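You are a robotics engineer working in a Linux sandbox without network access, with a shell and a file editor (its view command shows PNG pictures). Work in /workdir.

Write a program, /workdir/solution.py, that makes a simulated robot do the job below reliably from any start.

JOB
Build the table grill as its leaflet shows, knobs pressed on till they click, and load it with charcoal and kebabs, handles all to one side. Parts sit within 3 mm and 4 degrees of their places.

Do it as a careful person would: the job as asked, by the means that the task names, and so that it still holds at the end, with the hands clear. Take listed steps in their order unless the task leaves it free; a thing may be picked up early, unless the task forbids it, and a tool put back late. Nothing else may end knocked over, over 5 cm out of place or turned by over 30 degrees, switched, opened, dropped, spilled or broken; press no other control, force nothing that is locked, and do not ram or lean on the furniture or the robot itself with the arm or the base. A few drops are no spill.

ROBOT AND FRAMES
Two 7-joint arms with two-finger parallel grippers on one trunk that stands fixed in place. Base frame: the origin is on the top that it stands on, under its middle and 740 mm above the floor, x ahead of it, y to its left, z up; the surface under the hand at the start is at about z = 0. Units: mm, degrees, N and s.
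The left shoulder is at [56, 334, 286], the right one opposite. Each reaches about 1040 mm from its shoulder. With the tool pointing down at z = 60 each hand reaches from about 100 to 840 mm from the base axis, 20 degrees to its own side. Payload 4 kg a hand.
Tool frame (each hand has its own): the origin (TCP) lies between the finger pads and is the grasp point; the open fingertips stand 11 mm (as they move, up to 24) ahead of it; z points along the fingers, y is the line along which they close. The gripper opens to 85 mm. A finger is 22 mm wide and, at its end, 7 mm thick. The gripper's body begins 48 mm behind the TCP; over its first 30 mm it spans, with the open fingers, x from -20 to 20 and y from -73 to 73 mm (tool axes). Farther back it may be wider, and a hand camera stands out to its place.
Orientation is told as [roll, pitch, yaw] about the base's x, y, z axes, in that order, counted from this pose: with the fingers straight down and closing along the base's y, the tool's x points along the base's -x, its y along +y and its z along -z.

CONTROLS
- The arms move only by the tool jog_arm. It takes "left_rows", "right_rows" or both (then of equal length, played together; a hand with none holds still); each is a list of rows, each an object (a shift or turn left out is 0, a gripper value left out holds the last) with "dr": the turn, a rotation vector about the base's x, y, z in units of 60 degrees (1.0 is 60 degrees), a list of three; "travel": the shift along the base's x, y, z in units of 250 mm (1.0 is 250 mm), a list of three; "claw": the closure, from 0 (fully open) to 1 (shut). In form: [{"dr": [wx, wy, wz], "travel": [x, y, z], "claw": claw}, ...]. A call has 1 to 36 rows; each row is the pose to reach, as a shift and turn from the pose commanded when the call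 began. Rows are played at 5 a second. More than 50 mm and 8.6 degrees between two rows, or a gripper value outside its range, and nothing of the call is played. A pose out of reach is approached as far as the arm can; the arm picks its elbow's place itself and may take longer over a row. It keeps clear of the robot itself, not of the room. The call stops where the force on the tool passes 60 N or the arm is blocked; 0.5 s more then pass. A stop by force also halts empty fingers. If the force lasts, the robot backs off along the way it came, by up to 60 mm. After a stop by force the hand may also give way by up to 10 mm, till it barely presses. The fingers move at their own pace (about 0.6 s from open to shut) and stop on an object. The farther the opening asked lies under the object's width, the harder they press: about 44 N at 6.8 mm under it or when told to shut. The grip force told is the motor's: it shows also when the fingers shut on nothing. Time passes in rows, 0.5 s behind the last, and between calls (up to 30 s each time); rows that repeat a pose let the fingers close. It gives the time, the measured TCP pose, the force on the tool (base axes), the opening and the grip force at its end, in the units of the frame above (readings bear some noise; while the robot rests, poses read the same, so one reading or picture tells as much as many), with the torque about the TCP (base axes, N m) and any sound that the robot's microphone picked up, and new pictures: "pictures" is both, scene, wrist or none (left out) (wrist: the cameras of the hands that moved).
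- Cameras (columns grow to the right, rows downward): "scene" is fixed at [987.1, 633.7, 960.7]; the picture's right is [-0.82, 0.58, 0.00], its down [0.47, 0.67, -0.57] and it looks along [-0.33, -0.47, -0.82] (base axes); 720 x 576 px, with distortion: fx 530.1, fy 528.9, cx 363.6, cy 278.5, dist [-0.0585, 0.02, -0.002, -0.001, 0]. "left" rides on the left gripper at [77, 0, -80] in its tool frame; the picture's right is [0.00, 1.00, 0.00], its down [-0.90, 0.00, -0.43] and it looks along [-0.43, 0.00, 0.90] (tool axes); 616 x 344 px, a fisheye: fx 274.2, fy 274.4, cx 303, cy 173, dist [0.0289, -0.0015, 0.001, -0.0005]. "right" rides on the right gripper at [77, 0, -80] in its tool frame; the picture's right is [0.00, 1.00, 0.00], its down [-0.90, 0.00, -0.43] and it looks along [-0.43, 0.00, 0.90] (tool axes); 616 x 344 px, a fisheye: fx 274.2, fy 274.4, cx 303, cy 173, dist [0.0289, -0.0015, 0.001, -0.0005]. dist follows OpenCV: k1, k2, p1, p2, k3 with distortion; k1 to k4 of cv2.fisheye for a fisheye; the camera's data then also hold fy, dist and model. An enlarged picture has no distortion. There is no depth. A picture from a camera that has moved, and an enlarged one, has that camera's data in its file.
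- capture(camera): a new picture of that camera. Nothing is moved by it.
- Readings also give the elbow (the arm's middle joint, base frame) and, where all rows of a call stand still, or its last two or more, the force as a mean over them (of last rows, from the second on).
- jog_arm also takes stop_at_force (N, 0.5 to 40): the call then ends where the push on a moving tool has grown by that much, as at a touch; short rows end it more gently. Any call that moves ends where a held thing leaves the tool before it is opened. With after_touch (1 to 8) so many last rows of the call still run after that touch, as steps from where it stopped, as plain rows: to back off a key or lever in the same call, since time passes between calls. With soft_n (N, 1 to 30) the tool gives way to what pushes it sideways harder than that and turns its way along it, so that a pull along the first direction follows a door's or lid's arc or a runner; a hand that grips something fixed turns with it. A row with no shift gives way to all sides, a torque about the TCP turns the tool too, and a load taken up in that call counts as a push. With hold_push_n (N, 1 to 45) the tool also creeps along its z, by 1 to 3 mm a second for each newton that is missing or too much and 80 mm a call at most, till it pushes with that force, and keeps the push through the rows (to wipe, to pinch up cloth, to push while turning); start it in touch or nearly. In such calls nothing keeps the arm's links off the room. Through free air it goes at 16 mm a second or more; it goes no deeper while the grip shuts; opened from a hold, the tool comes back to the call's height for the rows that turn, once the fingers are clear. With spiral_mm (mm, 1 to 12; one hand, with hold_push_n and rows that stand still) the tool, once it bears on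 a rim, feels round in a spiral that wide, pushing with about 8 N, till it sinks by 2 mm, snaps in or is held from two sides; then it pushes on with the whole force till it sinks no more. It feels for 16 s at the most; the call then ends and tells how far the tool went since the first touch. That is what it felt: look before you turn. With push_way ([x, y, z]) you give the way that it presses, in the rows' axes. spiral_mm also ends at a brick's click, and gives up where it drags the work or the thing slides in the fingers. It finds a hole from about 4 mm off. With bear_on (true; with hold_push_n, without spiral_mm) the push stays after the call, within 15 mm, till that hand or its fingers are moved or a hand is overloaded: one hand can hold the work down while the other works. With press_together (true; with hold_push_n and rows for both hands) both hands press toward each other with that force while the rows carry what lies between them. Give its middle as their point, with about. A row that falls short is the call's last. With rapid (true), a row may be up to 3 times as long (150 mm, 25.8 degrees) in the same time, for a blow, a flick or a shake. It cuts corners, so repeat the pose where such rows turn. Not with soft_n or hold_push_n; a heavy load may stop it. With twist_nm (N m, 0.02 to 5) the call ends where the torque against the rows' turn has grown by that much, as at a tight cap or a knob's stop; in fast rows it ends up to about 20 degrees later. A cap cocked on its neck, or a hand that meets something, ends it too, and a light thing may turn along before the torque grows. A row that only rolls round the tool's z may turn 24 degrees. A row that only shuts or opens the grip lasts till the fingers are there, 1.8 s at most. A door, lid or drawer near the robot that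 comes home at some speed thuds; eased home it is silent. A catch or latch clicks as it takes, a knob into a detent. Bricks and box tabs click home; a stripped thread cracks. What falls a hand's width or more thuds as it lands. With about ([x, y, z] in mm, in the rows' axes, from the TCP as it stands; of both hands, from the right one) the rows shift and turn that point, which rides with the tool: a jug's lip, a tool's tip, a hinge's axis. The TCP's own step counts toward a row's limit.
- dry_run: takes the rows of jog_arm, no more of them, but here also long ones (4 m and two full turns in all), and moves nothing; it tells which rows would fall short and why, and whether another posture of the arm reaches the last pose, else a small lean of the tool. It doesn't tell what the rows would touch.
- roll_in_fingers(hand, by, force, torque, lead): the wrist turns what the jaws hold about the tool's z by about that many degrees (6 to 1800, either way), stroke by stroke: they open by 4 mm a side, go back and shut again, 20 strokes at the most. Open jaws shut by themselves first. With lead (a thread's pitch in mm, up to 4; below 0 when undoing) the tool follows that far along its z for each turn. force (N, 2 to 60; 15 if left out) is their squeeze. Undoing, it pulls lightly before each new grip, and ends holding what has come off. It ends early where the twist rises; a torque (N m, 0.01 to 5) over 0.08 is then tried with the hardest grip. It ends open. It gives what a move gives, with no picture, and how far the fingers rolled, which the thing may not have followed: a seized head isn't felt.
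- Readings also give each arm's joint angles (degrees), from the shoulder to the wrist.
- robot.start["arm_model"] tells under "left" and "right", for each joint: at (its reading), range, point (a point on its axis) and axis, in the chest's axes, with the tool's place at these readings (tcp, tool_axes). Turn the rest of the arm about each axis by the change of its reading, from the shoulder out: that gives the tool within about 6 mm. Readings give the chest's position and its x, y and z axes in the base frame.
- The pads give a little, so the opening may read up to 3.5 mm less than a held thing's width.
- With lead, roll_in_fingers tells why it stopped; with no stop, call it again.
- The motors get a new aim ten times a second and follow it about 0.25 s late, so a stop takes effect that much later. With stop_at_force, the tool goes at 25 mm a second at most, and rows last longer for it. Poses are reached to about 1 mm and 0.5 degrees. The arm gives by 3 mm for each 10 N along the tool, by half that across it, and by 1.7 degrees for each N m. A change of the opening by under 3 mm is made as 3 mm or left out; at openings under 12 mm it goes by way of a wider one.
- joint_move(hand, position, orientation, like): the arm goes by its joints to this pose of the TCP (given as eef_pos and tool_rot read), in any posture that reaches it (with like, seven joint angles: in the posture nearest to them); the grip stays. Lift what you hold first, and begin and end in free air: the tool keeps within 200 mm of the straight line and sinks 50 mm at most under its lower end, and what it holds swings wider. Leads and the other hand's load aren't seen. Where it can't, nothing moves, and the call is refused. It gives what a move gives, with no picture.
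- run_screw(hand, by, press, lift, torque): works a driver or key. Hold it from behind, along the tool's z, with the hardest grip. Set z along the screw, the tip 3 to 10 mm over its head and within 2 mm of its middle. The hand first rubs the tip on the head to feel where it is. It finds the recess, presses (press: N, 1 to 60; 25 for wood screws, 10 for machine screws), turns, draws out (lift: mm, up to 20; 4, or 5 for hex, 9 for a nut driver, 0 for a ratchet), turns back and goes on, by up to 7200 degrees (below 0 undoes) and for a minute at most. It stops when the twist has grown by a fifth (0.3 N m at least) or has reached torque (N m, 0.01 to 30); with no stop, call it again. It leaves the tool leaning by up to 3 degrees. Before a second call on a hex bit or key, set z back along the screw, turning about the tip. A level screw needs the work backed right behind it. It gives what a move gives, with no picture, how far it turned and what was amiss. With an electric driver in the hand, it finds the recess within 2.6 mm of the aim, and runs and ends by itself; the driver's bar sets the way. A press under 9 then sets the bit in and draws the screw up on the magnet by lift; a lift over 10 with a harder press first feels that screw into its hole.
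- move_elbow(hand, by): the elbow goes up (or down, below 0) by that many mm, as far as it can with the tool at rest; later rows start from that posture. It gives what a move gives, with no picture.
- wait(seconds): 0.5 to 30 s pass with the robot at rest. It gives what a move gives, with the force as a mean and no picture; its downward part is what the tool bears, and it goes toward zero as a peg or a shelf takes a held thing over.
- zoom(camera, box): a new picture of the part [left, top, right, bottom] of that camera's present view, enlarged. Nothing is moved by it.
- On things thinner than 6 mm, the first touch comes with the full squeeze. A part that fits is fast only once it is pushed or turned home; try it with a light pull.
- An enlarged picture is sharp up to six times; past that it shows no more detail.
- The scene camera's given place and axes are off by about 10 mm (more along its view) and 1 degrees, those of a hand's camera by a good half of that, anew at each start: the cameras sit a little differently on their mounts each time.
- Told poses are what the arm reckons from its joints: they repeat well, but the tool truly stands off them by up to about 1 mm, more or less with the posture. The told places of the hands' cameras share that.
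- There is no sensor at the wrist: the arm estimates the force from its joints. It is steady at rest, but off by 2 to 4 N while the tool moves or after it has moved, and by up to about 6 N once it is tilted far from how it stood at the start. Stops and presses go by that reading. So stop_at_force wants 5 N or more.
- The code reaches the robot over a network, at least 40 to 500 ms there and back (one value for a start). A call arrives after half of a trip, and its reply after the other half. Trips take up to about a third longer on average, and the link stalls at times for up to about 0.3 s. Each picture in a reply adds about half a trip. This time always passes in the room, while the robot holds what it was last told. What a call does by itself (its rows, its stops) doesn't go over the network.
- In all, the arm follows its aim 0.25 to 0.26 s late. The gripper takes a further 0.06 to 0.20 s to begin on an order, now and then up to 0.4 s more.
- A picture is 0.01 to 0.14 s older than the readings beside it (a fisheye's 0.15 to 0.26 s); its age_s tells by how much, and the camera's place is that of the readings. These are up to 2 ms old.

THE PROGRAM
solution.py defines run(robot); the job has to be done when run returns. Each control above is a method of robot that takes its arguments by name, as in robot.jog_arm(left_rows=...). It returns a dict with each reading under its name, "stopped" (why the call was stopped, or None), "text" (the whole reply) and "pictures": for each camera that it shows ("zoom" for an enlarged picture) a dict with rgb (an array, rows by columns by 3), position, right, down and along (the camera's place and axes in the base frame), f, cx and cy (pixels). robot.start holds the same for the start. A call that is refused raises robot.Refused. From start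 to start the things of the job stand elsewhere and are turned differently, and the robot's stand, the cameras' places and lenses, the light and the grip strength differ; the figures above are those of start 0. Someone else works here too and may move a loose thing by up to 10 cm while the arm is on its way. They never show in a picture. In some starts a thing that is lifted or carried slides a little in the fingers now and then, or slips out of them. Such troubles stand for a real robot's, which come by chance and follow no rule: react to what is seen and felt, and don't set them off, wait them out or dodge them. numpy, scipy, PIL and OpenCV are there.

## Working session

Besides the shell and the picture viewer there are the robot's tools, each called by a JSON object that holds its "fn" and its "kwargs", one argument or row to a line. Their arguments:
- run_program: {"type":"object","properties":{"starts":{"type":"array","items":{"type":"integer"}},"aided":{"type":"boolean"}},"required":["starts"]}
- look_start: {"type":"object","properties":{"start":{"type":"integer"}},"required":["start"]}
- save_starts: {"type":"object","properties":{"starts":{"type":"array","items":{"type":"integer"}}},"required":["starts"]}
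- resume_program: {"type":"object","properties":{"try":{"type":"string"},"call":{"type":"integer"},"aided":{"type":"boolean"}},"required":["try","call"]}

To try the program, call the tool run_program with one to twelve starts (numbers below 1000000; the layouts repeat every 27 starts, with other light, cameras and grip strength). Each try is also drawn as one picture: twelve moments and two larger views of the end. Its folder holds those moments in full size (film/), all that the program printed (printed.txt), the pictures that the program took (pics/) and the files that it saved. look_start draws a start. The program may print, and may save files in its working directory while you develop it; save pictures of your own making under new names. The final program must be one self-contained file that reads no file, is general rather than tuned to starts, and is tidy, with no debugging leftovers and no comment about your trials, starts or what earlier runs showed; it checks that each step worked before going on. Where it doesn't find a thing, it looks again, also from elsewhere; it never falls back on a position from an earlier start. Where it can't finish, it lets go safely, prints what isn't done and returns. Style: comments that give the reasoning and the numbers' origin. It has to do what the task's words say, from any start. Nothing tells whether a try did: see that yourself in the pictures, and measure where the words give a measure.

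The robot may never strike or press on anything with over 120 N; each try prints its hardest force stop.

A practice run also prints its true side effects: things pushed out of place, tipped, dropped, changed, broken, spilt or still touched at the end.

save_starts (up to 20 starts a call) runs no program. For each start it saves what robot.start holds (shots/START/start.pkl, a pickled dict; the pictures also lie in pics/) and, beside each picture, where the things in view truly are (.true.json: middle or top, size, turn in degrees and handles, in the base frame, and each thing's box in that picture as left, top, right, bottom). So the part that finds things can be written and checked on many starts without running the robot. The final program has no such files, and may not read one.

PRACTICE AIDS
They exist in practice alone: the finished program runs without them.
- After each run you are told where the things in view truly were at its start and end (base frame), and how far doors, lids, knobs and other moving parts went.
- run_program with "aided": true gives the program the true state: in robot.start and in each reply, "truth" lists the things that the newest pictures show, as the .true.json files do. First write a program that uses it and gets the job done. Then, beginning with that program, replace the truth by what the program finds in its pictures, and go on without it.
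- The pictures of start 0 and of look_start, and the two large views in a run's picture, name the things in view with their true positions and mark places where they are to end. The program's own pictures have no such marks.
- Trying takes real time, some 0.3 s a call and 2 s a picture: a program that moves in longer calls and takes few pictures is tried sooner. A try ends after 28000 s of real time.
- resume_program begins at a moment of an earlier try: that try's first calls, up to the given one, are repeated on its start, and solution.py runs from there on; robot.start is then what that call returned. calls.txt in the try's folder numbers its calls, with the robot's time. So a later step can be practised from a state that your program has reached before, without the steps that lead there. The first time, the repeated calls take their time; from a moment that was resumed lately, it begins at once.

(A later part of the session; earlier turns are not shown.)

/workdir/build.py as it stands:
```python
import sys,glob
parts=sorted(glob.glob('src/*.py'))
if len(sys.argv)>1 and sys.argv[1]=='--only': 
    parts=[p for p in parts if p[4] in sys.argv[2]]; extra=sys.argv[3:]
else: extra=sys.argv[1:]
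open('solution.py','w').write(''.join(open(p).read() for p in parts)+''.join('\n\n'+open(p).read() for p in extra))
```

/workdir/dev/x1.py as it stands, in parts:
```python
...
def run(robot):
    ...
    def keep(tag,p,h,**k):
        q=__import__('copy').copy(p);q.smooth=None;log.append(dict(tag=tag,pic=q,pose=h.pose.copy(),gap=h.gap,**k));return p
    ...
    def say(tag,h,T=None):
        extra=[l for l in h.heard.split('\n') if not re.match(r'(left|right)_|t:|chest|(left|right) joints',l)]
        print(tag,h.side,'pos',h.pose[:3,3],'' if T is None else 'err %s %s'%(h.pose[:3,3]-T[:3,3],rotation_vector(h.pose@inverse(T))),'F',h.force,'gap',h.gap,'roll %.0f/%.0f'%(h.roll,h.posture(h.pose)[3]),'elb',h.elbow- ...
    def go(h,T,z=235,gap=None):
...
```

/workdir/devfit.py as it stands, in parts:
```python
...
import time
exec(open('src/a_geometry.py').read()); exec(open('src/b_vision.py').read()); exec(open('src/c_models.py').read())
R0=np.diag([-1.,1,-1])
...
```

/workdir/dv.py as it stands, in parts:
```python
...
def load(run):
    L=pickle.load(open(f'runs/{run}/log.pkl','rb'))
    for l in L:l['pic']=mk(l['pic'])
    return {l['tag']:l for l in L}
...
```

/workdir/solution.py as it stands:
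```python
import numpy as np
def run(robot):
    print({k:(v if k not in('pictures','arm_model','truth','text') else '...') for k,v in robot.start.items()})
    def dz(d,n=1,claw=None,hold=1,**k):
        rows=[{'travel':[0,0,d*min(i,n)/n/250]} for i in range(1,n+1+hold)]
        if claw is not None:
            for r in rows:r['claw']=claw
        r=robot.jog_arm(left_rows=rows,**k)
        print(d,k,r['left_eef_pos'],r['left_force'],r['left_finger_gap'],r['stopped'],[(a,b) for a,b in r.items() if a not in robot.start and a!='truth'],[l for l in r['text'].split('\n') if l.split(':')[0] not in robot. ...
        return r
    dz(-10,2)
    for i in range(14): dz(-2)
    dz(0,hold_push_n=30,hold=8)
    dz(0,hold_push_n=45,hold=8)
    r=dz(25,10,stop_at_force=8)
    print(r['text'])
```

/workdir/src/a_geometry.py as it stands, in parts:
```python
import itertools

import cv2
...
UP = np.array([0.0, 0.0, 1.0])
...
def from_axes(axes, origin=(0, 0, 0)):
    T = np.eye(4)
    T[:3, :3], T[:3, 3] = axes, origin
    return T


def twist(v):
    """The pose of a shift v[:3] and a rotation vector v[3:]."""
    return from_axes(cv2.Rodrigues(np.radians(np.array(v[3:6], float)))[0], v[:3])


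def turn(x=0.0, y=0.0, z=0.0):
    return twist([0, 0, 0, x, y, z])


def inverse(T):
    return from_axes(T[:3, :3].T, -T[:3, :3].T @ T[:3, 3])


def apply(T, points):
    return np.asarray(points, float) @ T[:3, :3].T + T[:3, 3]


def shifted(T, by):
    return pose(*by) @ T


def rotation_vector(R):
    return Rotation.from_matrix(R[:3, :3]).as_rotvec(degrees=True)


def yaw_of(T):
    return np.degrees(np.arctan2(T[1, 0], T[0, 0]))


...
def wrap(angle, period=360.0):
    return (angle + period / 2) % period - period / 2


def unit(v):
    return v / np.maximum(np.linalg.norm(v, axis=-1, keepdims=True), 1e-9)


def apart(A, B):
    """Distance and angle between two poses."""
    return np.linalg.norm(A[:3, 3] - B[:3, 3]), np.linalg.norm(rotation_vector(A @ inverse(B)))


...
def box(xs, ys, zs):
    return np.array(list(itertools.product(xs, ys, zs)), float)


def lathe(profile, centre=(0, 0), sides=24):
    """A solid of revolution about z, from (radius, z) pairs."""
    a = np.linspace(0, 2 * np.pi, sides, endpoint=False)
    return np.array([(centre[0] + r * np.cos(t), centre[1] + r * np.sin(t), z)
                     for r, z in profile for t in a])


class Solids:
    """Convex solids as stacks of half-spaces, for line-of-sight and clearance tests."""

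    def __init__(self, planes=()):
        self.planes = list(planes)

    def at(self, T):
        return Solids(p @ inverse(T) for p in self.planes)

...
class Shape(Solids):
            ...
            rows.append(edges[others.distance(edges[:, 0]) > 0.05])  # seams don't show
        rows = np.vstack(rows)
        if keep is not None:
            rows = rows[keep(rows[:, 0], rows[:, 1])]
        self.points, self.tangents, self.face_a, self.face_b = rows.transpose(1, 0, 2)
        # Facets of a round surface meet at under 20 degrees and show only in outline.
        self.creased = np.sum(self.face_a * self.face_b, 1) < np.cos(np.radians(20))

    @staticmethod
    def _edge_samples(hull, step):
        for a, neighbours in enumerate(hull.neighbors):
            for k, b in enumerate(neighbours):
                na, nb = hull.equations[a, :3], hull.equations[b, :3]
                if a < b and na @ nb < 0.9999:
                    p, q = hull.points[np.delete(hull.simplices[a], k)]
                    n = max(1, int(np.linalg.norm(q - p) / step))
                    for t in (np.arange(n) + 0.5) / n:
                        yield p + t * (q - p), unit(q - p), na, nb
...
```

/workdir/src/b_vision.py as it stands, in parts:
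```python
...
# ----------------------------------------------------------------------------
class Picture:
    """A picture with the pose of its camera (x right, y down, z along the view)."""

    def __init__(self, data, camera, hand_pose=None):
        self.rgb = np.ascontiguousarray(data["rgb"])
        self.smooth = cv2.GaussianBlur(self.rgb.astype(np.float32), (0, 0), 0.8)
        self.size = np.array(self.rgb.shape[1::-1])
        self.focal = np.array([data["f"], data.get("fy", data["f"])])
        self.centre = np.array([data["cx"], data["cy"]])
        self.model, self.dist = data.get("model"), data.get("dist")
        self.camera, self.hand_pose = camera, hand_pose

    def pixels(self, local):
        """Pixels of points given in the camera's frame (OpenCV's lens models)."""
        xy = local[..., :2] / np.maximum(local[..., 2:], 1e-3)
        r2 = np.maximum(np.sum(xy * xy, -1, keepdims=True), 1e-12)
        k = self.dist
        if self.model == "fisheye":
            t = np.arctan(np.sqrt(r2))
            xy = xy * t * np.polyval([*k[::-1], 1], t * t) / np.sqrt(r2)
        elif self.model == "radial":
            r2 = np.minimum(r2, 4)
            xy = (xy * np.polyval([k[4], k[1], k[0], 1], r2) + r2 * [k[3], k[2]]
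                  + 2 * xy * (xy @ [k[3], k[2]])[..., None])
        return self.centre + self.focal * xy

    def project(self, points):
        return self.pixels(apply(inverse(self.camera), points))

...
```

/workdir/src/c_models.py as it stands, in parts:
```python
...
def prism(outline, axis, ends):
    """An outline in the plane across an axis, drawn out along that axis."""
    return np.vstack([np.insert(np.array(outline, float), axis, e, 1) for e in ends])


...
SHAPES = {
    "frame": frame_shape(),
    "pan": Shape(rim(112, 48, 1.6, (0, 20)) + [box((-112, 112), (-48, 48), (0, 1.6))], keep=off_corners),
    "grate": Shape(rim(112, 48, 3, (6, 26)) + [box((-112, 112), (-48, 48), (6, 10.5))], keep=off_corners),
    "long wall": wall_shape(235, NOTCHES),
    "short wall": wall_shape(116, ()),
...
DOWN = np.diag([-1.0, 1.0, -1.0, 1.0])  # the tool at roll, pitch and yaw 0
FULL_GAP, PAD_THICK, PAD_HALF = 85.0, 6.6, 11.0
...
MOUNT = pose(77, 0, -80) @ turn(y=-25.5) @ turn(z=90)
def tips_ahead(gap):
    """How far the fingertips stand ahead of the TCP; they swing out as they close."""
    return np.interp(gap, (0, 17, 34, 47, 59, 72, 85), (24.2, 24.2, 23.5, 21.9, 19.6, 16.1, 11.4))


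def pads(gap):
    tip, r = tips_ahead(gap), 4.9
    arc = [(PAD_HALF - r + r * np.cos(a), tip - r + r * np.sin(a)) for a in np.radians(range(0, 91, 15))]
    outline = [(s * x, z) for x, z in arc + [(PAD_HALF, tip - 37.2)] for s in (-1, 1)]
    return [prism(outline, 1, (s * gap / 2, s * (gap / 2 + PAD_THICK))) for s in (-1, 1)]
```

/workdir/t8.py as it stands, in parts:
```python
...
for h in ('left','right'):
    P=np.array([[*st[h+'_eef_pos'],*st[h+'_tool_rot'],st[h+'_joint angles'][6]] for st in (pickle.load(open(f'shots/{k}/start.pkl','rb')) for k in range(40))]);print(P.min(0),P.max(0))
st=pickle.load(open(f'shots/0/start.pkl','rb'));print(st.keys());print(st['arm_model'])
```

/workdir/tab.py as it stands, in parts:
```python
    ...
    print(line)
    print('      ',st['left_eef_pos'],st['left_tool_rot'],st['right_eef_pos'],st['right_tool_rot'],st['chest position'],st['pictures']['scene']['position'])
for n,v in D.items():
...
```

```bash
cd /workdir; python - <<'E'
import re
s=open('src/a_geometry.py').read()
a=s.index('class Solids:');b=s.index('    @staticmethod\n    def _edge_samples')
s=s[:a]+'''def bounding_box(corners):
    return box(*zip(corners.min(0), corners.max(0)))


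class Solids:
    """Convex solids for line-of-sight and clearance tests. Each is a stack of
    half-spaces, with a ball round it that spares most points the full test."""

    def __init__(self, parts=()):
        self.parts = list(parts)

    @staticmethod
    def of(solids):
        parts = []
        for corners in solids:
            middle = (corners.min(0) + corners.max(0)) / 2
            planes = np.unique(ConvexHull(corners).equations.round(6), axis=0)
            parts.append((planes, middle, np.linalg.norm(corners - middle, axis=1).max()))
        return Solids(parts)

    def at(self, T):
        back = inverse(T)
        return Solids((planes @ back, apply(T, middle), radius) for planes, middle, radius in self.parts)

    def __add__(self, other):
        return Solids(self.parts + other.parts)

    def hide(self, points, eye):
        """Which points have a solid between them and the eye."""
        hidden = np.zeros(len(points), bool)
        lengths, rays = np.linalg.norm(eye - points, axis=1), unit(eye - points)
        for planes, middle, radius in self.parts:
            away = eye - middle
            near = np.flatnonzero((rays @ away) ** 2 > away @ away - radius ** 2)
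            if len(near):
                height = points[near] @ planes[:, :3].T + planes[:, 3] + 0.02
                slope = rays[near] @ planes[:, :3].T
                t = -height / np.where(np.abs(slope) < 1e-9, 1e-9, slope)
                enter = np.where(slope < -1e-9, t, -np.inf).max(1)
                leave = np.where(slope >= -1e-9, t, np.inf).min(1)
                # A ray begins 0.3 mm off its point, so that a face doesn't hide its own edge.
                hidden[near] |= np.maximum(enter, 0.3) < np.minimum(leave, lengths[near])
        return hidden

    def distance(self, points, most=60.0):
        """A lower bound of each point's distance from the solids; negative inside."""
        best = np.full(len(points), most)
        low, high = points.min(0), points.max(0)
        for planes, middle, radius in self.parts:
            if np.linalg.norm(middle - np.clip(middle, low, high)) < radius + most:
                best = np.minimum(best, (planes[:, :3] @ points.T + planes[:, 3:]).max(0))
        return best


class Shape(Solids):
    """Solids with sample points along their edges, as a camera would see them."""

    def __init__(self, solids, step=4.0, keep=None):
        super().__init__(Solids.of(solids).parts)
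        self.corners = np.vstack(solids)
        self.bulk = Solids.of(map(bounding_box, solids))
        rows = []
        for i, corners in enumerate(solids):
            edges = np.array(list(self._edge_samples(ConvexHull(corners), step)))
            others = Solids(self.parts[:i] + self.parts[i + 1:])
            rows.append(edges[others.distance(edges[:, 0]) > 0.05])  # seams don't show
        rows = np.vstack(rows)
        if keep is not None:
            rows = rows[keep(rows[:, 0], rows[:, 1])]
        self.points, self.tangents, self.face_a, self.face_b = rows.transpose(1, 0, 2)
        # Facets of a round surface meet at under 20 degrees and show only in outline.
        self.creased = np.sum(self.face_a * self.face_b, 1) < np.cos(np.radians(20))

'''+s[b:]
s=s.replace('import itertools\n','import functools\nimport itertools\n')
open('src/a_geometry.py','w').write(s)

s=open('src/b_vision.py').read()
a=s.index('class Picture:');b=s.index('    def pixels(self')
s=s[:a]+'''class Picture:
    """A picture, the camera that took it, and the robot's solids at that moment.

    A camera's frame has x to the right, y down and z along the view."""

    def __init__(self, data, camera, robot=Solids()):
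        self.smooth = cv2.GaussianBlur(np.asarray(data["rgb"], np.float32), (0, 0), 0.8)
        self.size = np.array(self.smooth.shape[1::-1])
        self.focal = np.array([data["f"], data.get("fy", data["f"])])
        self.centre = np.array([data["cx"], data["cy"]])
        self.model, self.dist = data.get("model"), data.get("dist")
        self.told = from_axes(np.c_[data["right"], data["down"], data["along"]], data["position"])
        self.camera, self.robot = camera, robot

    @property
    def pose(self):
        return self.told @ self.camera.correction

'''+s[b:]
s=s.replace('inverse(self.camera), points','inverse(self.pose), points')
s+='''

class Camera:
    """One of the robot's cameras, with the correction of its told pose."""

    def __init__(self, robot, name):
        self.robot, self.name, self.correction = robot, name, np.eye(4)
        self.lens = Picture(robot.start["pictures"][name], self)

    def take(self, told, points=None):
        """The whole view, or an enlargement of the points if they are in it."""
        if points is not None:
            local = apply(inverse(told @ self.correction), points)
            pixels = self.lens.pixels(local)
            low = np.clip(pixels.min(0) - 8, 0, self.lens.size)
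            high = np.clip(pixels.max(0) + 8, 0, self.lens.size)
            if (high - low).min() > 8:
                reply = self.robot.zoom(camera=self.name, box=[*map(float, low), *map(float, high)])
                return Picture(reply["pictures"]["zoom"], self)
        return Picture(self.robot.capture(camera=self.name)["pictures"][self.name], self)
'''
open('src/b_vision.py','w').write(s)

s=open('src/c_models.py').read()
s+='''

@functools.lru_cache(maxsize=None)
def gripper(gap):
    """The gripper's envelope at a whole number of mm of opening, from side views of it."""
    tip, half = tips_ahead(gap), gap / 2
    knuckle_y = np.interp(gap, (0, 25, 58, 85), (61, 64, 69, 73))
    knuckle_z = np.interp(gap, (0, 25, 58, 85), (-61, -68, -76, -85))
    finger = [box((-8, 8), (half + PAD_THICK, half + 12), (tip - 38, tip - 6)),
              prism([(half + 2, tip - 37), (half + 18, tip - 37), (half + 31, tip - 46),
                     (knuckle_y, knuckle_z), (knuckle_y - 5, knuckle_z - 8), (42, -90), (8, -80)], 0, (-19.5, 19.5))]
    body = [box((-19, 19), (-42, 42), (-100, -48)), lathe([(40, -150), (40, -98)], sides=8),
            box((-55, -33), (-17, 17), (-119, -81)), box((35, 80), (-47, 47), (-165, -135))]
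    return Shape(pads(gap) + finger + [f * [1, -1, 1] for f in finger] + body, 6.0)


# The hand camera's own housing can touch things, but never stands in its view.
CAMERA_HOUSING = Shape([box((62, 98), (-15, 15), (-115, -76))], 6.0)
'''
open('src/c_models.py','w').write(s)
E
cat > src/d_hand.py <<'E'


# ----------------------------------------------------------------------------
# An arm with its gripper.
# ----------------------------------------------------------------------------
def lean_and_yaw(T):
    """Split a tool's orientation into a turn about the vertical and a lean after it."""
    axis = np.cross(-UP, T[:3, 2])
    lean = unit(axis) * np.degrees(np.arctan2(np.linalg.norm(axis), -T[2, 2]))
    return lean, yaw_of(turn(*-lean) @ T @ DOWN)


def tool_at(point, yaw, lean=(0, 0, 0)):
    return shifted(turn(*lean) @ pose(yaw=yaw) @ DOWN, point)


def raised(T, by):
    return shifted(T, by * UP)


ROW_SHIFT, ROW_TURN = 47.0, 8.2  # a little under what one row may do


def straight(start, end, step=ROW_SHIFT):
    """Poses along a straight line, with the shortest turn."""
    shift, spin = end[:3, 3] - start[:3, 3], rotation_vector(end @ inverse(start))
    count = int(1 + max(np.linalg.norm(shift) / step, np.linalg.norm(spin) / ROW_TURN))
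    return [from_axes(turn(*spin * k)[:3, :3] @ start[:3, :3], start[:3, 3] + shift * k)
            for k in np.linspace(0, 1, count + 1)[1:]]


class Hand:
    UPPER_ARM, FOREARM, WRIST_TO_TCP = 420.8, 314.3, 309.5  # from the arm model's joints
    SPAN = 718.0  # shoulder to wrist; the elbow is then still 25 degrees from straight
    BEND = 108.0  # the wrist's joint ends at 117
    LINK_RADIUS = 52.0

    def __init__(self, robot, side):
        self.robot, self.side, self.camera = robot, side, Camera(robot, side)
        model, chest = robot.start["arm_model"][side], np.array(robot.start["chest position"])
        self.shoulder = chest + [*model["point"][0][:2], model["point"][1][2]]
        self.roll_sense = -np.sign(np.dot(model["axis"][6], np.array(model["tool_axes"])[:, 2]))
        self.bias = np.zeros(3)
        self.read(robot.start)
        self.refine(self.camera.lens)
        self.aim = self.pose  # the commanded pose, from which rows count

    def read(self, reply):
        def value(name):
            return np.array(reply[f"{self.side}_{name}"], float)

        axes = Rotation.from_euler("xyz", value("tool_rot"), degrees=True).as_matrix()
        self.pose = from_axes(axes, value("eef_pos") + self.bias) @ DOWN
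        self.gap, self.force, self.elbow = float(value("finger_gap")), value("force"), value("elbow")
        self.roll = 180 + self.roll_sense * value("joint angles")[6]

    def refine(self, picture):
        """The camera's told place has finer digits than the tool's, so it refines that."""
        exact = picture.told @ inverse(MOUNT)
        self.bias += exact[:3, 3] - self.pose[:3, 3]
        self.pose = exact

    # --- posture ---
    def wrist(self, T):
        return T[:3, 3] - self.WRIST_TO_TCP * T[:3, 2]

    def span(self, T):
        return np.linalg.norm(self.wrist(T) - self.shoulder)

    def bearing(self, point):
        return np.degrees(np.arctan2(*(point - self.shoulder)[1::-1]))

    def posture(self, T):
        """The elbow, the wrist's bend and its roll for a tool pose, with the elbow up.

        The roll runs from 0 to 360; the last joint's stops lie at its ends, where
        the hand's camera faces the shoulder."""
        wrist, span = self.wrist(T), self.span(T)
        line = unit(wrist - self.shoulder)
        along = min((self.UPPER_ARM ** 2 - self.FOREARM ** 2 + span ** 2) / (2 * span), self.UPPER_ARM)
        elbow = self.shoulder + along * line + np.sqrt(self.UPPER_ARM ** 2 - along ** 2) * unit(UP - line[2] * line)
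        back = unit(elbow - wrist) @ T[:3, :3]
        return elbow, np.degrees(np.arccos(-back[2])), np.degrees(np.arctan2(back[1], back[0])) % 360

    def strain(self, T):
        """0 for an easy pose, 1 at the edge of the arm's range, more beyond it."""
        _, bend, roll = self.posture(T)
        return max(0.0, 1 + (self.span(T) - self.SPAN) / 50, 1 + (bend - self.BEND) / 15,
                   1 + (abs(roll - 180) - 158) / 35)

    def links(self, T, elbow=None):
        """The axes of upper arm, forearm and wrist."""
        elbow = self.posture(T)[0] if elbow is None else elbow
        joints = [self.shoulder, elbow, self.wrist(T), apply(T, (0, 0, -190))]
        return list(zip(joints, joints[1:]))

    def solids(self):
        """What the arm now hides from a camera."""
        ball = self.LINK_RADIUS * lathe([(0.5, -1), (1.1, 0), (0.5, 1)], sides=8)
        links = Solids.of(np.r_[a + ball, b + ball] for a, b in self.links(self.pose, self.elbow))
        return links + gripper(round(self.gap)).at(self.pose)

    def sweep(self, start, end):
        """Poses from start to end, turning the way round that keeps the last joint off
        its stops, and drawn in toward the shoulder where the arm would be too short."""
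        (lean_a, yaw_a), (lean_b, yaw_b) = lean_and_yaw(start), lean_and_yaw(end)
        roll_a, roll_b = self.posture(start)[2], self.posture(end)[2]
        if abs(roll_a - 180) > 160:  # this near the stops, only the joint tells which it is at
            roll_a = self.roll + wrap(roll_a - self.roll)
        about = roll_b - roll_a + self.bearing(self.wrist(end)) - self.bearing(self.wrist(start))
        yaw_b = yaw_a + about + wrap(yaw_b - yaw_a - about)
        count = int(1 + max(1.15 * apart(start, end)[0] / ROW_SHIFT,
                            np.hypot(yaw_b - yaw_a, np.linalg.norm(lean_b - lean_a)) / ROW_TURN))
        a, b = np.r_[start[:3, 3], yaw_a, lean_a], np.r_[end[:3, 3], yaw_b, lean_b]
        return [self.drawn_in(tool_at(v[:3], v[3], v[4:])) for v in np.linspace(a, b, count + 1)[1:]]

    def drawn_in(self, T):
        out = self.wrist(T) - self.shoulder
        excess = np.linalg.norm(out[:2]) - np.sqrt(max((self.SPAN + 4) ** 2 - out[2] ** 2, 0))
        return shifted(T, -max(excess, 0) * unit(out * [1, 1, 0]))

    # --- motion ---
    def play(self, poses, gap=None, **options):
        """Go through the poses, with the fingers set to a gap. False if a call was stopped."""
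        path = [self.aim]
        for T in poses:
            path += straight(path[-1], T)
        self.heard = ""
        for first in range(1, len(path), 36):
            part = path[first:first + 36]
            rows = [{"travel": ((T[:3, 3] - self.aim[:3, 3]) / 250).tolist(),
                     "dr": (rotation_vector(T @ inverse(self.aim)) / 60).tolist()} for T in part]
            if gap is not None:
                for row in rows:
                    row["claw"] = float(np.clip(1 - gap / FULL_GAP, 0, 1))
            reply = self.robot.jog_arm(**{self.side + "_rows": rows}, **options)
            self.read(reply)
            self.heard += str(reply.get("heard", ""))
            self.stopped = reply["stopped"] or ("out of reach" in reply["text"] and "out of reach")
            if self.stopped:
                self.aim = self.pose  # a stop leaves the command where the tool is
                return False
            self.aim = part[-1]
        return True

    def travel(self, poses, gap=None):
        """Go through free air. The tool lands within about 0.5 mm of the command, so a
        part of what is left over is taken for a drift of the command's reckoning."""
        done = self.play([*poses, poses[-1]], gap)
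        distance, angle = apart(self.pose, self.aim)
        share = 1.0 if distance > 2.5 or angle > 1.5 else 0.3
        self.aim = self.aim @ twist(share * difference(self.aim, self.pose))
        return done

    def set_gap(self, gap):
        self.play([self.aim] * 2, gap)
E
python - <<'E'
s=open('/workdir/src/a_geometry.py').read()
s=s.replace('''def apart(A, B):''','''def difference(A, B):
    """The twist, in A's own axes, that leads from pose A to pose B."""
    D = inverse(A) @ B
    return np.r_[D[:3, 3], rotation_vector(D)]


def apart(A, B):''')
open('/workdir/src/a_geometry.py','w').write(s)
E
cat > dev/trace.py <<'E'
# ---- development only: records every call; can replay an earlier record first ----
import pickle as _pk, time as _tm, os as _os
np.set_printoptions(precision=2,suppress=True,linewidth=170)
def _pack(r):
    r=dict(r)
    if 'pictures' in r: r['pictures']={k:{**p,'rgb':cv2.imencode('.png',np.ascontiguousarray(p['rgb']),[cv2.IMWRITE_PNG_COMPRESSION,1])[1]} for k,p in r['pictures'].items()}
    return r
def _unpack(r):
    r=dict(r)
    if 'pictures' in r: r['pictures']={k:{**p,'rgb':cv2.imdecode(p['rgb'],1)} for k,p in r['pictures'].items()}
    return r
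def _records(f):
    out=[]
    with open(f,'rb') as h:
        while True:
            try: out.append(_pk.load(h))
            except Exception: return out
class EndOfRecord(BaseException): pass
class Recorder:
    def __init__(s,robot,old=None,upto=0,write=True):
        s.robot=robot;s.n=0;s.old=_records(old)[:upto+1] if old else []
        s.Refused=robot.Refused if robot else type('Refused',(Exception,),{})
        s.f=open('trace.pkl','wb') if write else None
        s.start=_unpack(s.old[0][2]) if s.old else robot.start
        s.last=s.start;s._put('start',{},s.start)
    def _put(s,name,kw,r):
        if s.f: _pk.dump((name,kw,_pack(r)),s.f);s.f.flush()
    def __getattr__(s,name):
        def call(**kw):
            s.n+=1
            if s.n<len(s.old):
                if s.old[s.n][0]!=name: raise EndOfRecord(f'call {s.n}: {name} but recorded {s.old[s.n][0]}')
                kw,r=s.old[s.n][1],_unpack(s.old[s.n][2])
            elif s.robot is None: raise EndOfRecord(f'call {s.n}: {name} {str(kw)[:200]}')
            else: r=getattr(s.robot,name)(**kw)
            s._put(name,kw,r);s.last=r
            return r
        return call
REPLAY=None
_run=run
def run(robot):
    global REC
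    REC=Recorder(robot,*(REPLAY or ()))
    t=_tm.time()
    try: _run(REC)
    finally: print('real %.0f s, cpu %.0f s, %d calls'%(_tm.time()-t,_tm.process_time(),REC.n))
E
cat > dev/x2.py <<'E'
def view_pose(hand,target,roll,distance):
    target=np.array(target,float);out=unit((target-hand.shoulder)*[1,1,0])
    for lean in range(0,46,5):
        T=tool_at(target,hand.bearing(target)+roll,np.cross(out,UP)*lean)@pose(z=-distance)
        if hand.span(T)<hand.SPAN-20 and hand.posture(T)[1]<hand.BEND-5: break
    return T
LOG=[]
def run(robot):
    L,R=Hand(robot,'left'),Hand(robot,'right');sc=Camera(robot,'scene')
    f=[t for t in robot.start['truth'] if 'frame' in t['name']][0]
    F=pose(*f['centre'][:2],0,f['yaw'])
    def go(h,T):
        ok=h.travel(h.sweep(h.aim,T));print(h.side,ok,h.stopped,T[:3,3],'err',difference(T,h.pose),'roll %.0f/%.0f'%(h.roll,h.posture(T)[2]),'strain %.2f'%h.strain(T),h.elbow-h.posture(T)[0])
    def pic(tag,h,pts=None):
        if h:
            p=h.camera.take(h.pose@MOUNT,pts);h.refine(p)
        else: p=sc.take(sc.lens.told,pts)
        p.robot=L.solids()+R.solids();LOG.append((tag,p));return p
    park={L:tool_at((330,450,330),90),R:tool_at((390,-290,350),-90)}
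    go(R,park[R])
    for h,spots,rolls in ((L,[(730,120),(700,400),(460,400)],(60,145,230,315)),(R,[(720,-30),(720,-220),(500,-200)],(300,215,130,45))):
        for k,roll in enumerate(rolls):
            go(h,view_pose(h,(*F[:2,3],40),roll,240))
            if k==0: pic('pads',h,apply(h.pose,np.vstack(pads(85))))
            pic('survey',h);pic('frame',h,apply(F,SHAPES['frame'].corners))
        for k,s in enumerate(spots):
            go(h,view_pose(h,(*s,20),(270,180,90)[k] if h is L else (90,180,270)[k],260));pic('survey',h)
        go(h,park[h])
    pic('scene',None);pic('scenez',None,apply(F,SHAPES['frame'].corners));pic('scenet',None,box((330,850),(-400,550),(0,60)))
    return L,R,sc
E
python build.py --only abcd dev/x2.py dev/trace.py; python -c "
import solution as s,time
t=time.time();g=s.gripper(40);print(len(g.points),time.time()-t)"
```

```text
641 0.014642715454101562
```

{"fn": "run_program", "kwargs": {
  "starts": [3,7,8,13,15,19,22,23,24,26],
  "aided": true
}}

```text
start 3: the program ran to its end; ended at 57 s after 44 calls; force stops 0; side effects: none; picture: runs/008_start3/film.png
truly, at the start (base frame, mm): black grill frame middle [496.0, 108.0, 60.0], turned -91.0 degrees; steel ash pan middle [777.0, -235.0, 10.0], turned 89.0 degrees; iron coal grate middle [371.0, 387.0, 13.0], turned 168.0 degrees; long grill wall middle [547.0, -205.0, 55.0], turned 97.0 degrees; short grill wall middle [630.0, -195.0, 55.0], turned 97.0 degrees; long grill wall middle [505.0, -210.0, 55.0], turned 97.0 degrees; short grill wall middle [588.0, -200.0, 55.0], turned 97.0 degrees; charcoal briquette middle [762.0, -71.0, 14.0], turned -19.0 degrees; charcoal briquette middle [693.0, 59.0, 14.0], turned 36.0 degrees; charcoal briquette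 middle [774.0, 39.0, 14.0], turned 117.0 degrees; charcoal briquette middle [717.0, 223.0, 14.0], turned 116.0 degrees; charcoal briquette middle [786.0, 122.0, 14.0], turned -76.0 degrees; seekh kebab middle [697.0, 319.0, 16.0], turned 99.0 degrees; seekh kebab middle [689.0, 374.0, 16.0], turned 99.0 degrees; seekh kebab middle [680.0, 429.0, 16.0], turned 99.0 degrees; seekh kebab middle [671.0, 484.0, 16.0], turned 99.0 degrees
truly, at the end (base frame, mm): black grill frame middle [496.0, 108.0, 60.0], turned -91.0 degrees; steel ash pan middle [777.0, -235.0, 10.0], turned 89.0 degrees; iron coal grate middle [371.0, 387.0, 13.0], turned 168.0 degrees; long grill wall middle [547.0, -205.0, 55.0], turned 97.0 degrees; short grill wall middle [630.0, -195.0, 55.0], turned 97.0 degrees; long grill wall middle [505.0, -210.0, 55.0], turned 97.0 degrees; short grill wall middle [588.0, -200.0, 55.0], turned 97.0 degrees; charcoal briquette middle [762.0, -71.0, 14.0], turned -19.0 degrees; charcoal briquette middle [693.0, 59.0, 14.0], turned 36.0 degrees; charcoal briquette middle [774.0, 39.0, 14.0], turned 117.0 degrees; charcoal briquette middle [717.0, 223.0, 14.0], turned 116.0 degrees; charcoal briquette middle [786.0, 122.0, 14.0], turned -76.0 degrees; seekh kebab middle [697.0, 319.0, 16.0], turned 99.0 degrees; seekh kebab middle [689.0, 374.0, 16.0], turned 99.0 degrees; seekh kebab middle [680.0, 429.0, 16.0], turned 99.0 degrees; seekh kebab middle [671.0, 484.0, 16.0], turned 99.0 degrees
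right True False [ 390. -290.  350.] err [ 0.03 -0.52 -0.18  0.1   0.    0.1 ] roll 261/263 strain 0.00 [  3.68 -16.68  -0.15]
left True False [496. 108. 280.] err [ 0.18 -0.4  -0.28  0.    0.    0.1 ] roll 64/60 strain 0.00 [13.99 24.39 -1.3 ]
left True False [496. 108. 280.] err [ 0.37  0.6   0.67  0.    0.   -0.2 ] roll 142/145 strain 0.00 [-3.81 -8.61 -0.5 ]
left True False [496. 108. 280.] err [ 0.47  0.08 -0.05 -0.2  -0.    0.2 ] roll 220/230 strain 0.00 [-20.01 -43.61  -4.1 ]
left True False [496. 108. 280.] err [ 0.49 -0.18 -0.11  0.1   0.1  -0.  ] roll 296/315 strain 0.34 [-33.01 -88.61 -17.2 ]
left True False [686.92 133.51 276.05] err [ 0.35  0.79 -0.09  0.1  -0.29 -0.07] roll 258/270 strain 0.07 [-11.83 -59.43 -11.58]
left True False [677.47 397.54 279.01] err [-1.11 -0.58  0.41  0.12  0.1  -0.18] roll 172/180 strain 0.00 [  4.64 -37.57  -3.02]
left True False [460. 400. 280.] err [ 0.14 -0.07  0.01  0.1   0.    0.2 ] roll 88/90 strain 0.00 [-0.62 -1.94  0.57]
left True False [330. 450. 330.] err [ 0.11  0.57  0.3   0.1   0.2  -0.  ] roll 66/66 strain 0.00 [-4.32  6.44 -0.64]
right True False [496. 108. 280.] err [ 0.58 -0.22  0.82  0.3   0.2   0.02] roll 288/300 strain 0.41 [ 60.71 -42.27 -24.15]
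right True False [496. 108. 280.] err [ 0.2   0.99 -0.88 -0.2  -0.2   0.02] roll 207/215 strain 0.41 [ 40.81 -31.67 -12.35]
right True False [496. 108. 280.] err [-0.43  0.05  1.19 -0.1   0.   -0.08] roll 127/130 strain 0.41 [ 18.71 -14.37  -3.95]
right True False [496. 108. 280.] err [ 0.04 -0.17 -0.08  0.    0.1  -0.08] roll 47/45 strain 0.41 [-2.59  4.43 -2.05]
right True False [678.89 -48.67 276.05] err [ 0.17 -0.64  0.12  0.   -0.06  0.24] roll 91/90 strain 0.48 [ 2.07 -1.22 -2.41]
right True False [ 697.65 -223.72  279.01] err [-0.58  0.06 -0.56  0.11  0.1  -0.15] roll 176/180 strain 0.42 [  6.68 -28.31  -3.23]
right True False [ 500. -200.  280.] err [-0.11 -0.46 -0.43 -0.1   0.   -0.16] roll 255/270 strain 0.00 [ 32.9  -79.64 -13.53]
right True False [ 390. -290.  350.] err [ 0.4   0.22  0.19  0.1  -0.1  -0.1 ] roll 260/263 strain 0.00 [  5.58 -22.68  -1.25]
real 65 s, cpu 2 s, 44 calls

start 7: the program ran to its end; ended at 49 s after 44 calls; force stops 0; side effects: none; picture: runs/008_start7/film.png
truly, at the start (base frame, mm): black grill frame middle [554.0, 63.0, 60.0], turned 90.0 degrees; steel ash pan middle [752.0, -245.0, 10.0], turned 104.0 degrees; iron coal grate middle [403.0, 387.0, 13.0], turned 11.0 degrees; long grill wall middle [547.0, -252.0, 55.0], turned 84.0 degrees; short grill wall middle [630.0, -261.0, 55.0], turned 84.0 degrees; long grill wall middle [505.0, -248.0, 55.0], turned 84.0 degrees; short grill wall middle [589.0, -257.0, 55.0], turned 84.0 degrees; charcoal briquette middle [679.0, -11.0, 14.0], turned -120.0 degrees; charcoal briquette middle [776.0, 5.0, 14.0], turned 108.0 degrees; charcoal briquette middle [800.0, 103.0, 14.0], turned 76.0 degrees; charcoal briquette middle [684.0, 87.0, 14.0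], turned -109.0 degrees; charcoal briquette middle [734.0, 160.0, 14.0], turned 97.0 degrees; seekh kebab middle [691.0, 328.0, 16.0], turned 84.0 degrees; seekh kebab middle [697.0, 384.0, 16.0], turned 84.0 degrees; seekh kebab middle [702.0, 440.0, 16.0], turned 84.0 degrees; seekh kebab middle [708.0, 495.0, 16.0], turned 84.0 degrees
truly, at the end (base frame, mm): black grill frame middle [554.0, 63.0, 60.0], turned 90.0 degrees; steel ash pan middle [752.0, -245.0, 10.0], turned 104.0 degrees; iron coal grate middle [403.0, 387.0, 13.0], turned 11.0 degrees; long grill wall middle [547.0, -252.0, 55.0], turned 84.0 degrees; short grill wall middle [630.0, -261.0, 55.0], turned 84.0 degrees; long grill wall middle [505.0, -248.0, 55.0], turned 84.0 degrees; short grill wall middle [589.0, -257.0, 55.0], turned 84.0 degrees; charcoal briquette middle [679.0, -11.0, 14.0], turned -120.0 degrees; charcoal briquette middle [776.0, 5.0, 14.0], turned 108.0 degrees; charcoal briquette middle [800.0, 103.0, 14.0], turned 76.0 degrees; charcoal briquette middle [684.0, 87.0, 14.0], turned -109.0 degrees; charcoal briquette middle [734.0, 160.0, 14.0], turned 97.0 degrees; seekh kebab middle [691.0, 328.0, 16.0], turned 84.0 degrees; seekh kebab middle [697.0, 384.0, 16.0], turned 84.0 degrees; seekh kebab middle [702.0, 440.0, 16.0], turned 84.0 degrees; seekh kebab middle [708.0, 495.0, 16.0], turned 84.0 degrees
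right True False [ 390. -290.  350.] err [-0.52 -0.11 -0.28  0.    0.   -0.1 ] roll 261/263 strain 0.00 [  3.57 -19.69  -0.15]
left True False [554.  63. 280.] err [ 0.58 -0.72  0.71 -0.3  -0.    0.1 ] roll 71/60 strain 0.00 [ 38.81  54.37 -12.91]
left True False [554.  63. 280.] err [-0.08 -0.27 -0.57 -0.    0.1   0.  ] roll 149/145 strain 0.00 [13.51 24.57 -0.81]
left True False [554.  63. 280.] err [ 0.13 -0.57  0.08 -0.1   0.   -0.2 ] roll 227/230 strain 0.00 [-6.19 -9.53  0.19]
left True False [554.  63. 280.] err [ 0.2   0.05  0.48  0.2  -0.   -0.2 ] roll 305/315 strain 0.34 [-21.19 -46.53  -7.01]
left True False [686.92 133.51 276.05] err [-0.11  0.31  0.03  0.   -0.05  0.29] roll 263/270 strain 0.07 [ -8.91 -30.68  -2.51]
left True False [677.47 397.54 279.01] err [-0.41  0.4  -0.03 -0.19  0.1  -0.07] roll 178/180 strain 0.00 [-0.47 -5.71  1.09]
left True False [460. 400. 280.] err [-0.48  0.11  0.27 -0.1  -0.    0.01] roll 94/90 strain 0.00 [-4.23 25.13 -1.22]
left True False [330. 450. 330.] err [ 0.    0.59  0.25  0.    0.1  -0.2 ] roll 66/66 strain 0.00 [-2.36  2.73 -0.54]
right True False [537.63  49.98 279.09] err [ 0.41  0.02  0.49  0.12  0.01 -0.2 ] roll 284/300 strain 0.00 [ 67.89 -62.9  -25.88]
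right True False [537.63  49.98 279.09] err [-0.22  0.52 -0.22 -0.13  0.1   0.1 ] roll 205/215 strain 0.00 [ 40.89 -43.1   -9.98]
right True False [537.63  49.98 279.09] err [-0.05 -0.01 -0.15  0.16  0.1   0.18] roll 127/130 strain 0.00 [ 14.09 -16.1   -0.58]
right True False [537.63  49.98 279.09] err [ 0.17 -0.17 -0.36 -0.15  0.22 -0.21] roll 49/45 strain 0.34 [-6.11 11.1  -1.88]
right True False [678.9  -48.68 276.05] err [ 0.95  0.06  0.74 -0.2   0.09 -0.08] roll 91/90 strain 0.48 [ 2.05  0.73 -2.46]
right True False [ 697.65 -223.72  279.01] err [ 0.1  -0.1   0.93  0.4  -0.2   0.05] roll 177/180 strain 0.42 [  6.77 -23.06  -3.41]
right True False [ 500. -200.  280.] err [ 0.81 -0.61 -0.09 -0.3  -0.2   0.25] roll 256/270 strain 0.00 [ 27.78 -71.48 -10.42]
right True False [ 390. -290.  350.] err [ 0.52 -0.54 -0.25 -0.   -0.1  -0.  ] roll 260/263 strain 0.00 [  3.67 -19.59  -0.15]
real 64 s, cpu 2 s, 44 calls

start 8: the program ran to its end; ended at 58 s after 44 calls; force stops 0; side effects: none; picture: runs/008_start8/film.png
truly, at the start (base frame, mm): black grill frame middle [565.0, 109.0, 60.0], turned 90.0 degrees; steel ash pan middle [698.0, -279.0, 10.0], turned 90.0 degrees; iron coal grate middle [467.0, 427.0, 13.0], turned -100.0 degrees; long grill wall middle [498.0, -158.0, 55.0], turned 107.0 degrees; short grill wall middle [578.0, -134.0, 55.0], turned 107.0 degrees; long grill wall middle [458.0, -170.0, 55.0], turned 107.0 degrees; short grill wall middle [538.0, -146.0, 55.0], turned 107.0 degrees; charcoal briquette middle [737.0, -60.0, 14.0], turned 41.0 degrees; charcoal briquette middle [719.0, 16.0, 14.0], turned 100.0 degrees; charcoal briquette middle [711.0, 142.0, 14.0], turned 83.0 degrees; charcoal briquette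 middle [798.0, 118.0, 14.0], turned 68.0 degrees; charcoal briquette middle [738.0, 228.0, 14.0], turned 97.0 degrees; seekh kebab middle [704.0, 335.0, 16.0], turned 100.0 degrees; seekh kebab middle [695.0, 390.0, 16.0], turned 100.0 degrees; seekh kebab middle [686.0, 445.0, 16.0], turned 100.0 degrees; seekh kebab middle [676.0, 500.0, 16.0], turned 100.0 degrees
truly, at the end (base frame, mm): black grill frame middle [565.0, 109.0, 60.0], turned 90.0 degrees; steel ash pan middle [698.0, -279.0, 10.0], turned 90.0 degrees; iron coal grate middle [467.0, 427.0, 13.0], turned -100.0 degrees; long grill wall middle [498.0, -158.0, 55.0], turned 107.0 degrees; short grill wall middle [578.0, -134.0, 55.0], turned 107.0 degrees; long grill wall middle [458.0, -170.0, 55.0], turned 107.0 degrees; short grill wall middle [538.0, -146.0, 55.0], turned 107.0 degrees; charcoal briquette middle [737.0, -60.0, 14.0], turned 41.0 degrees; charcoal briquette middle [719.0, 16.0, 14.0], turned 100.0 degrees; charcoal briquette middle [711.0, 142.0, 14.0], turned 83.0 degrees; charcoal briquette middle [798.0, 118.0, 14.0], turned 68.0 degrees; charcoal briquette middle [738.0, 228.0, 14.0], turned 97.0 degrees; seekh kebab middle [704.0, 335.0, 16.0], turned 100.0 degrees; seekh kebab middle [695.0, 390.0, 16.0], turned 100.0 degrees; seekh kebab middle [686.0, 445.0, 16.0], turned 100.0 degrees; seekh kebab middle [676.0, 500.0, 16.0], turned 100.0 degrees
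right True False [ 390. -290.  350.] err [-0.04 -0.05  0.25  0.1  -0.1   0.2 ] roll 262/263 strain 0.00 [  0.59 -12.51   0.16]
left True False [565. 109. 280.] err [ 0.22 -0.26  0.74 -0.1   0.1  -0.03] roll 82/60 strain 0.00 [ 70.47 103.14 -40.56]
left True False [565. 109. 280.] err [-0.44 -0.54 -0.9   0.3  -0.   -0.13] roll 167/145 strain 0.00 [ 70.27 105.34 -40.46]
left True False [565. 109. 280.] err [-0.3   0.08  0.18  0.1   0.1   0.17] roll 252/230 strain 0.00 [ 71.27 105.14 -41.46]
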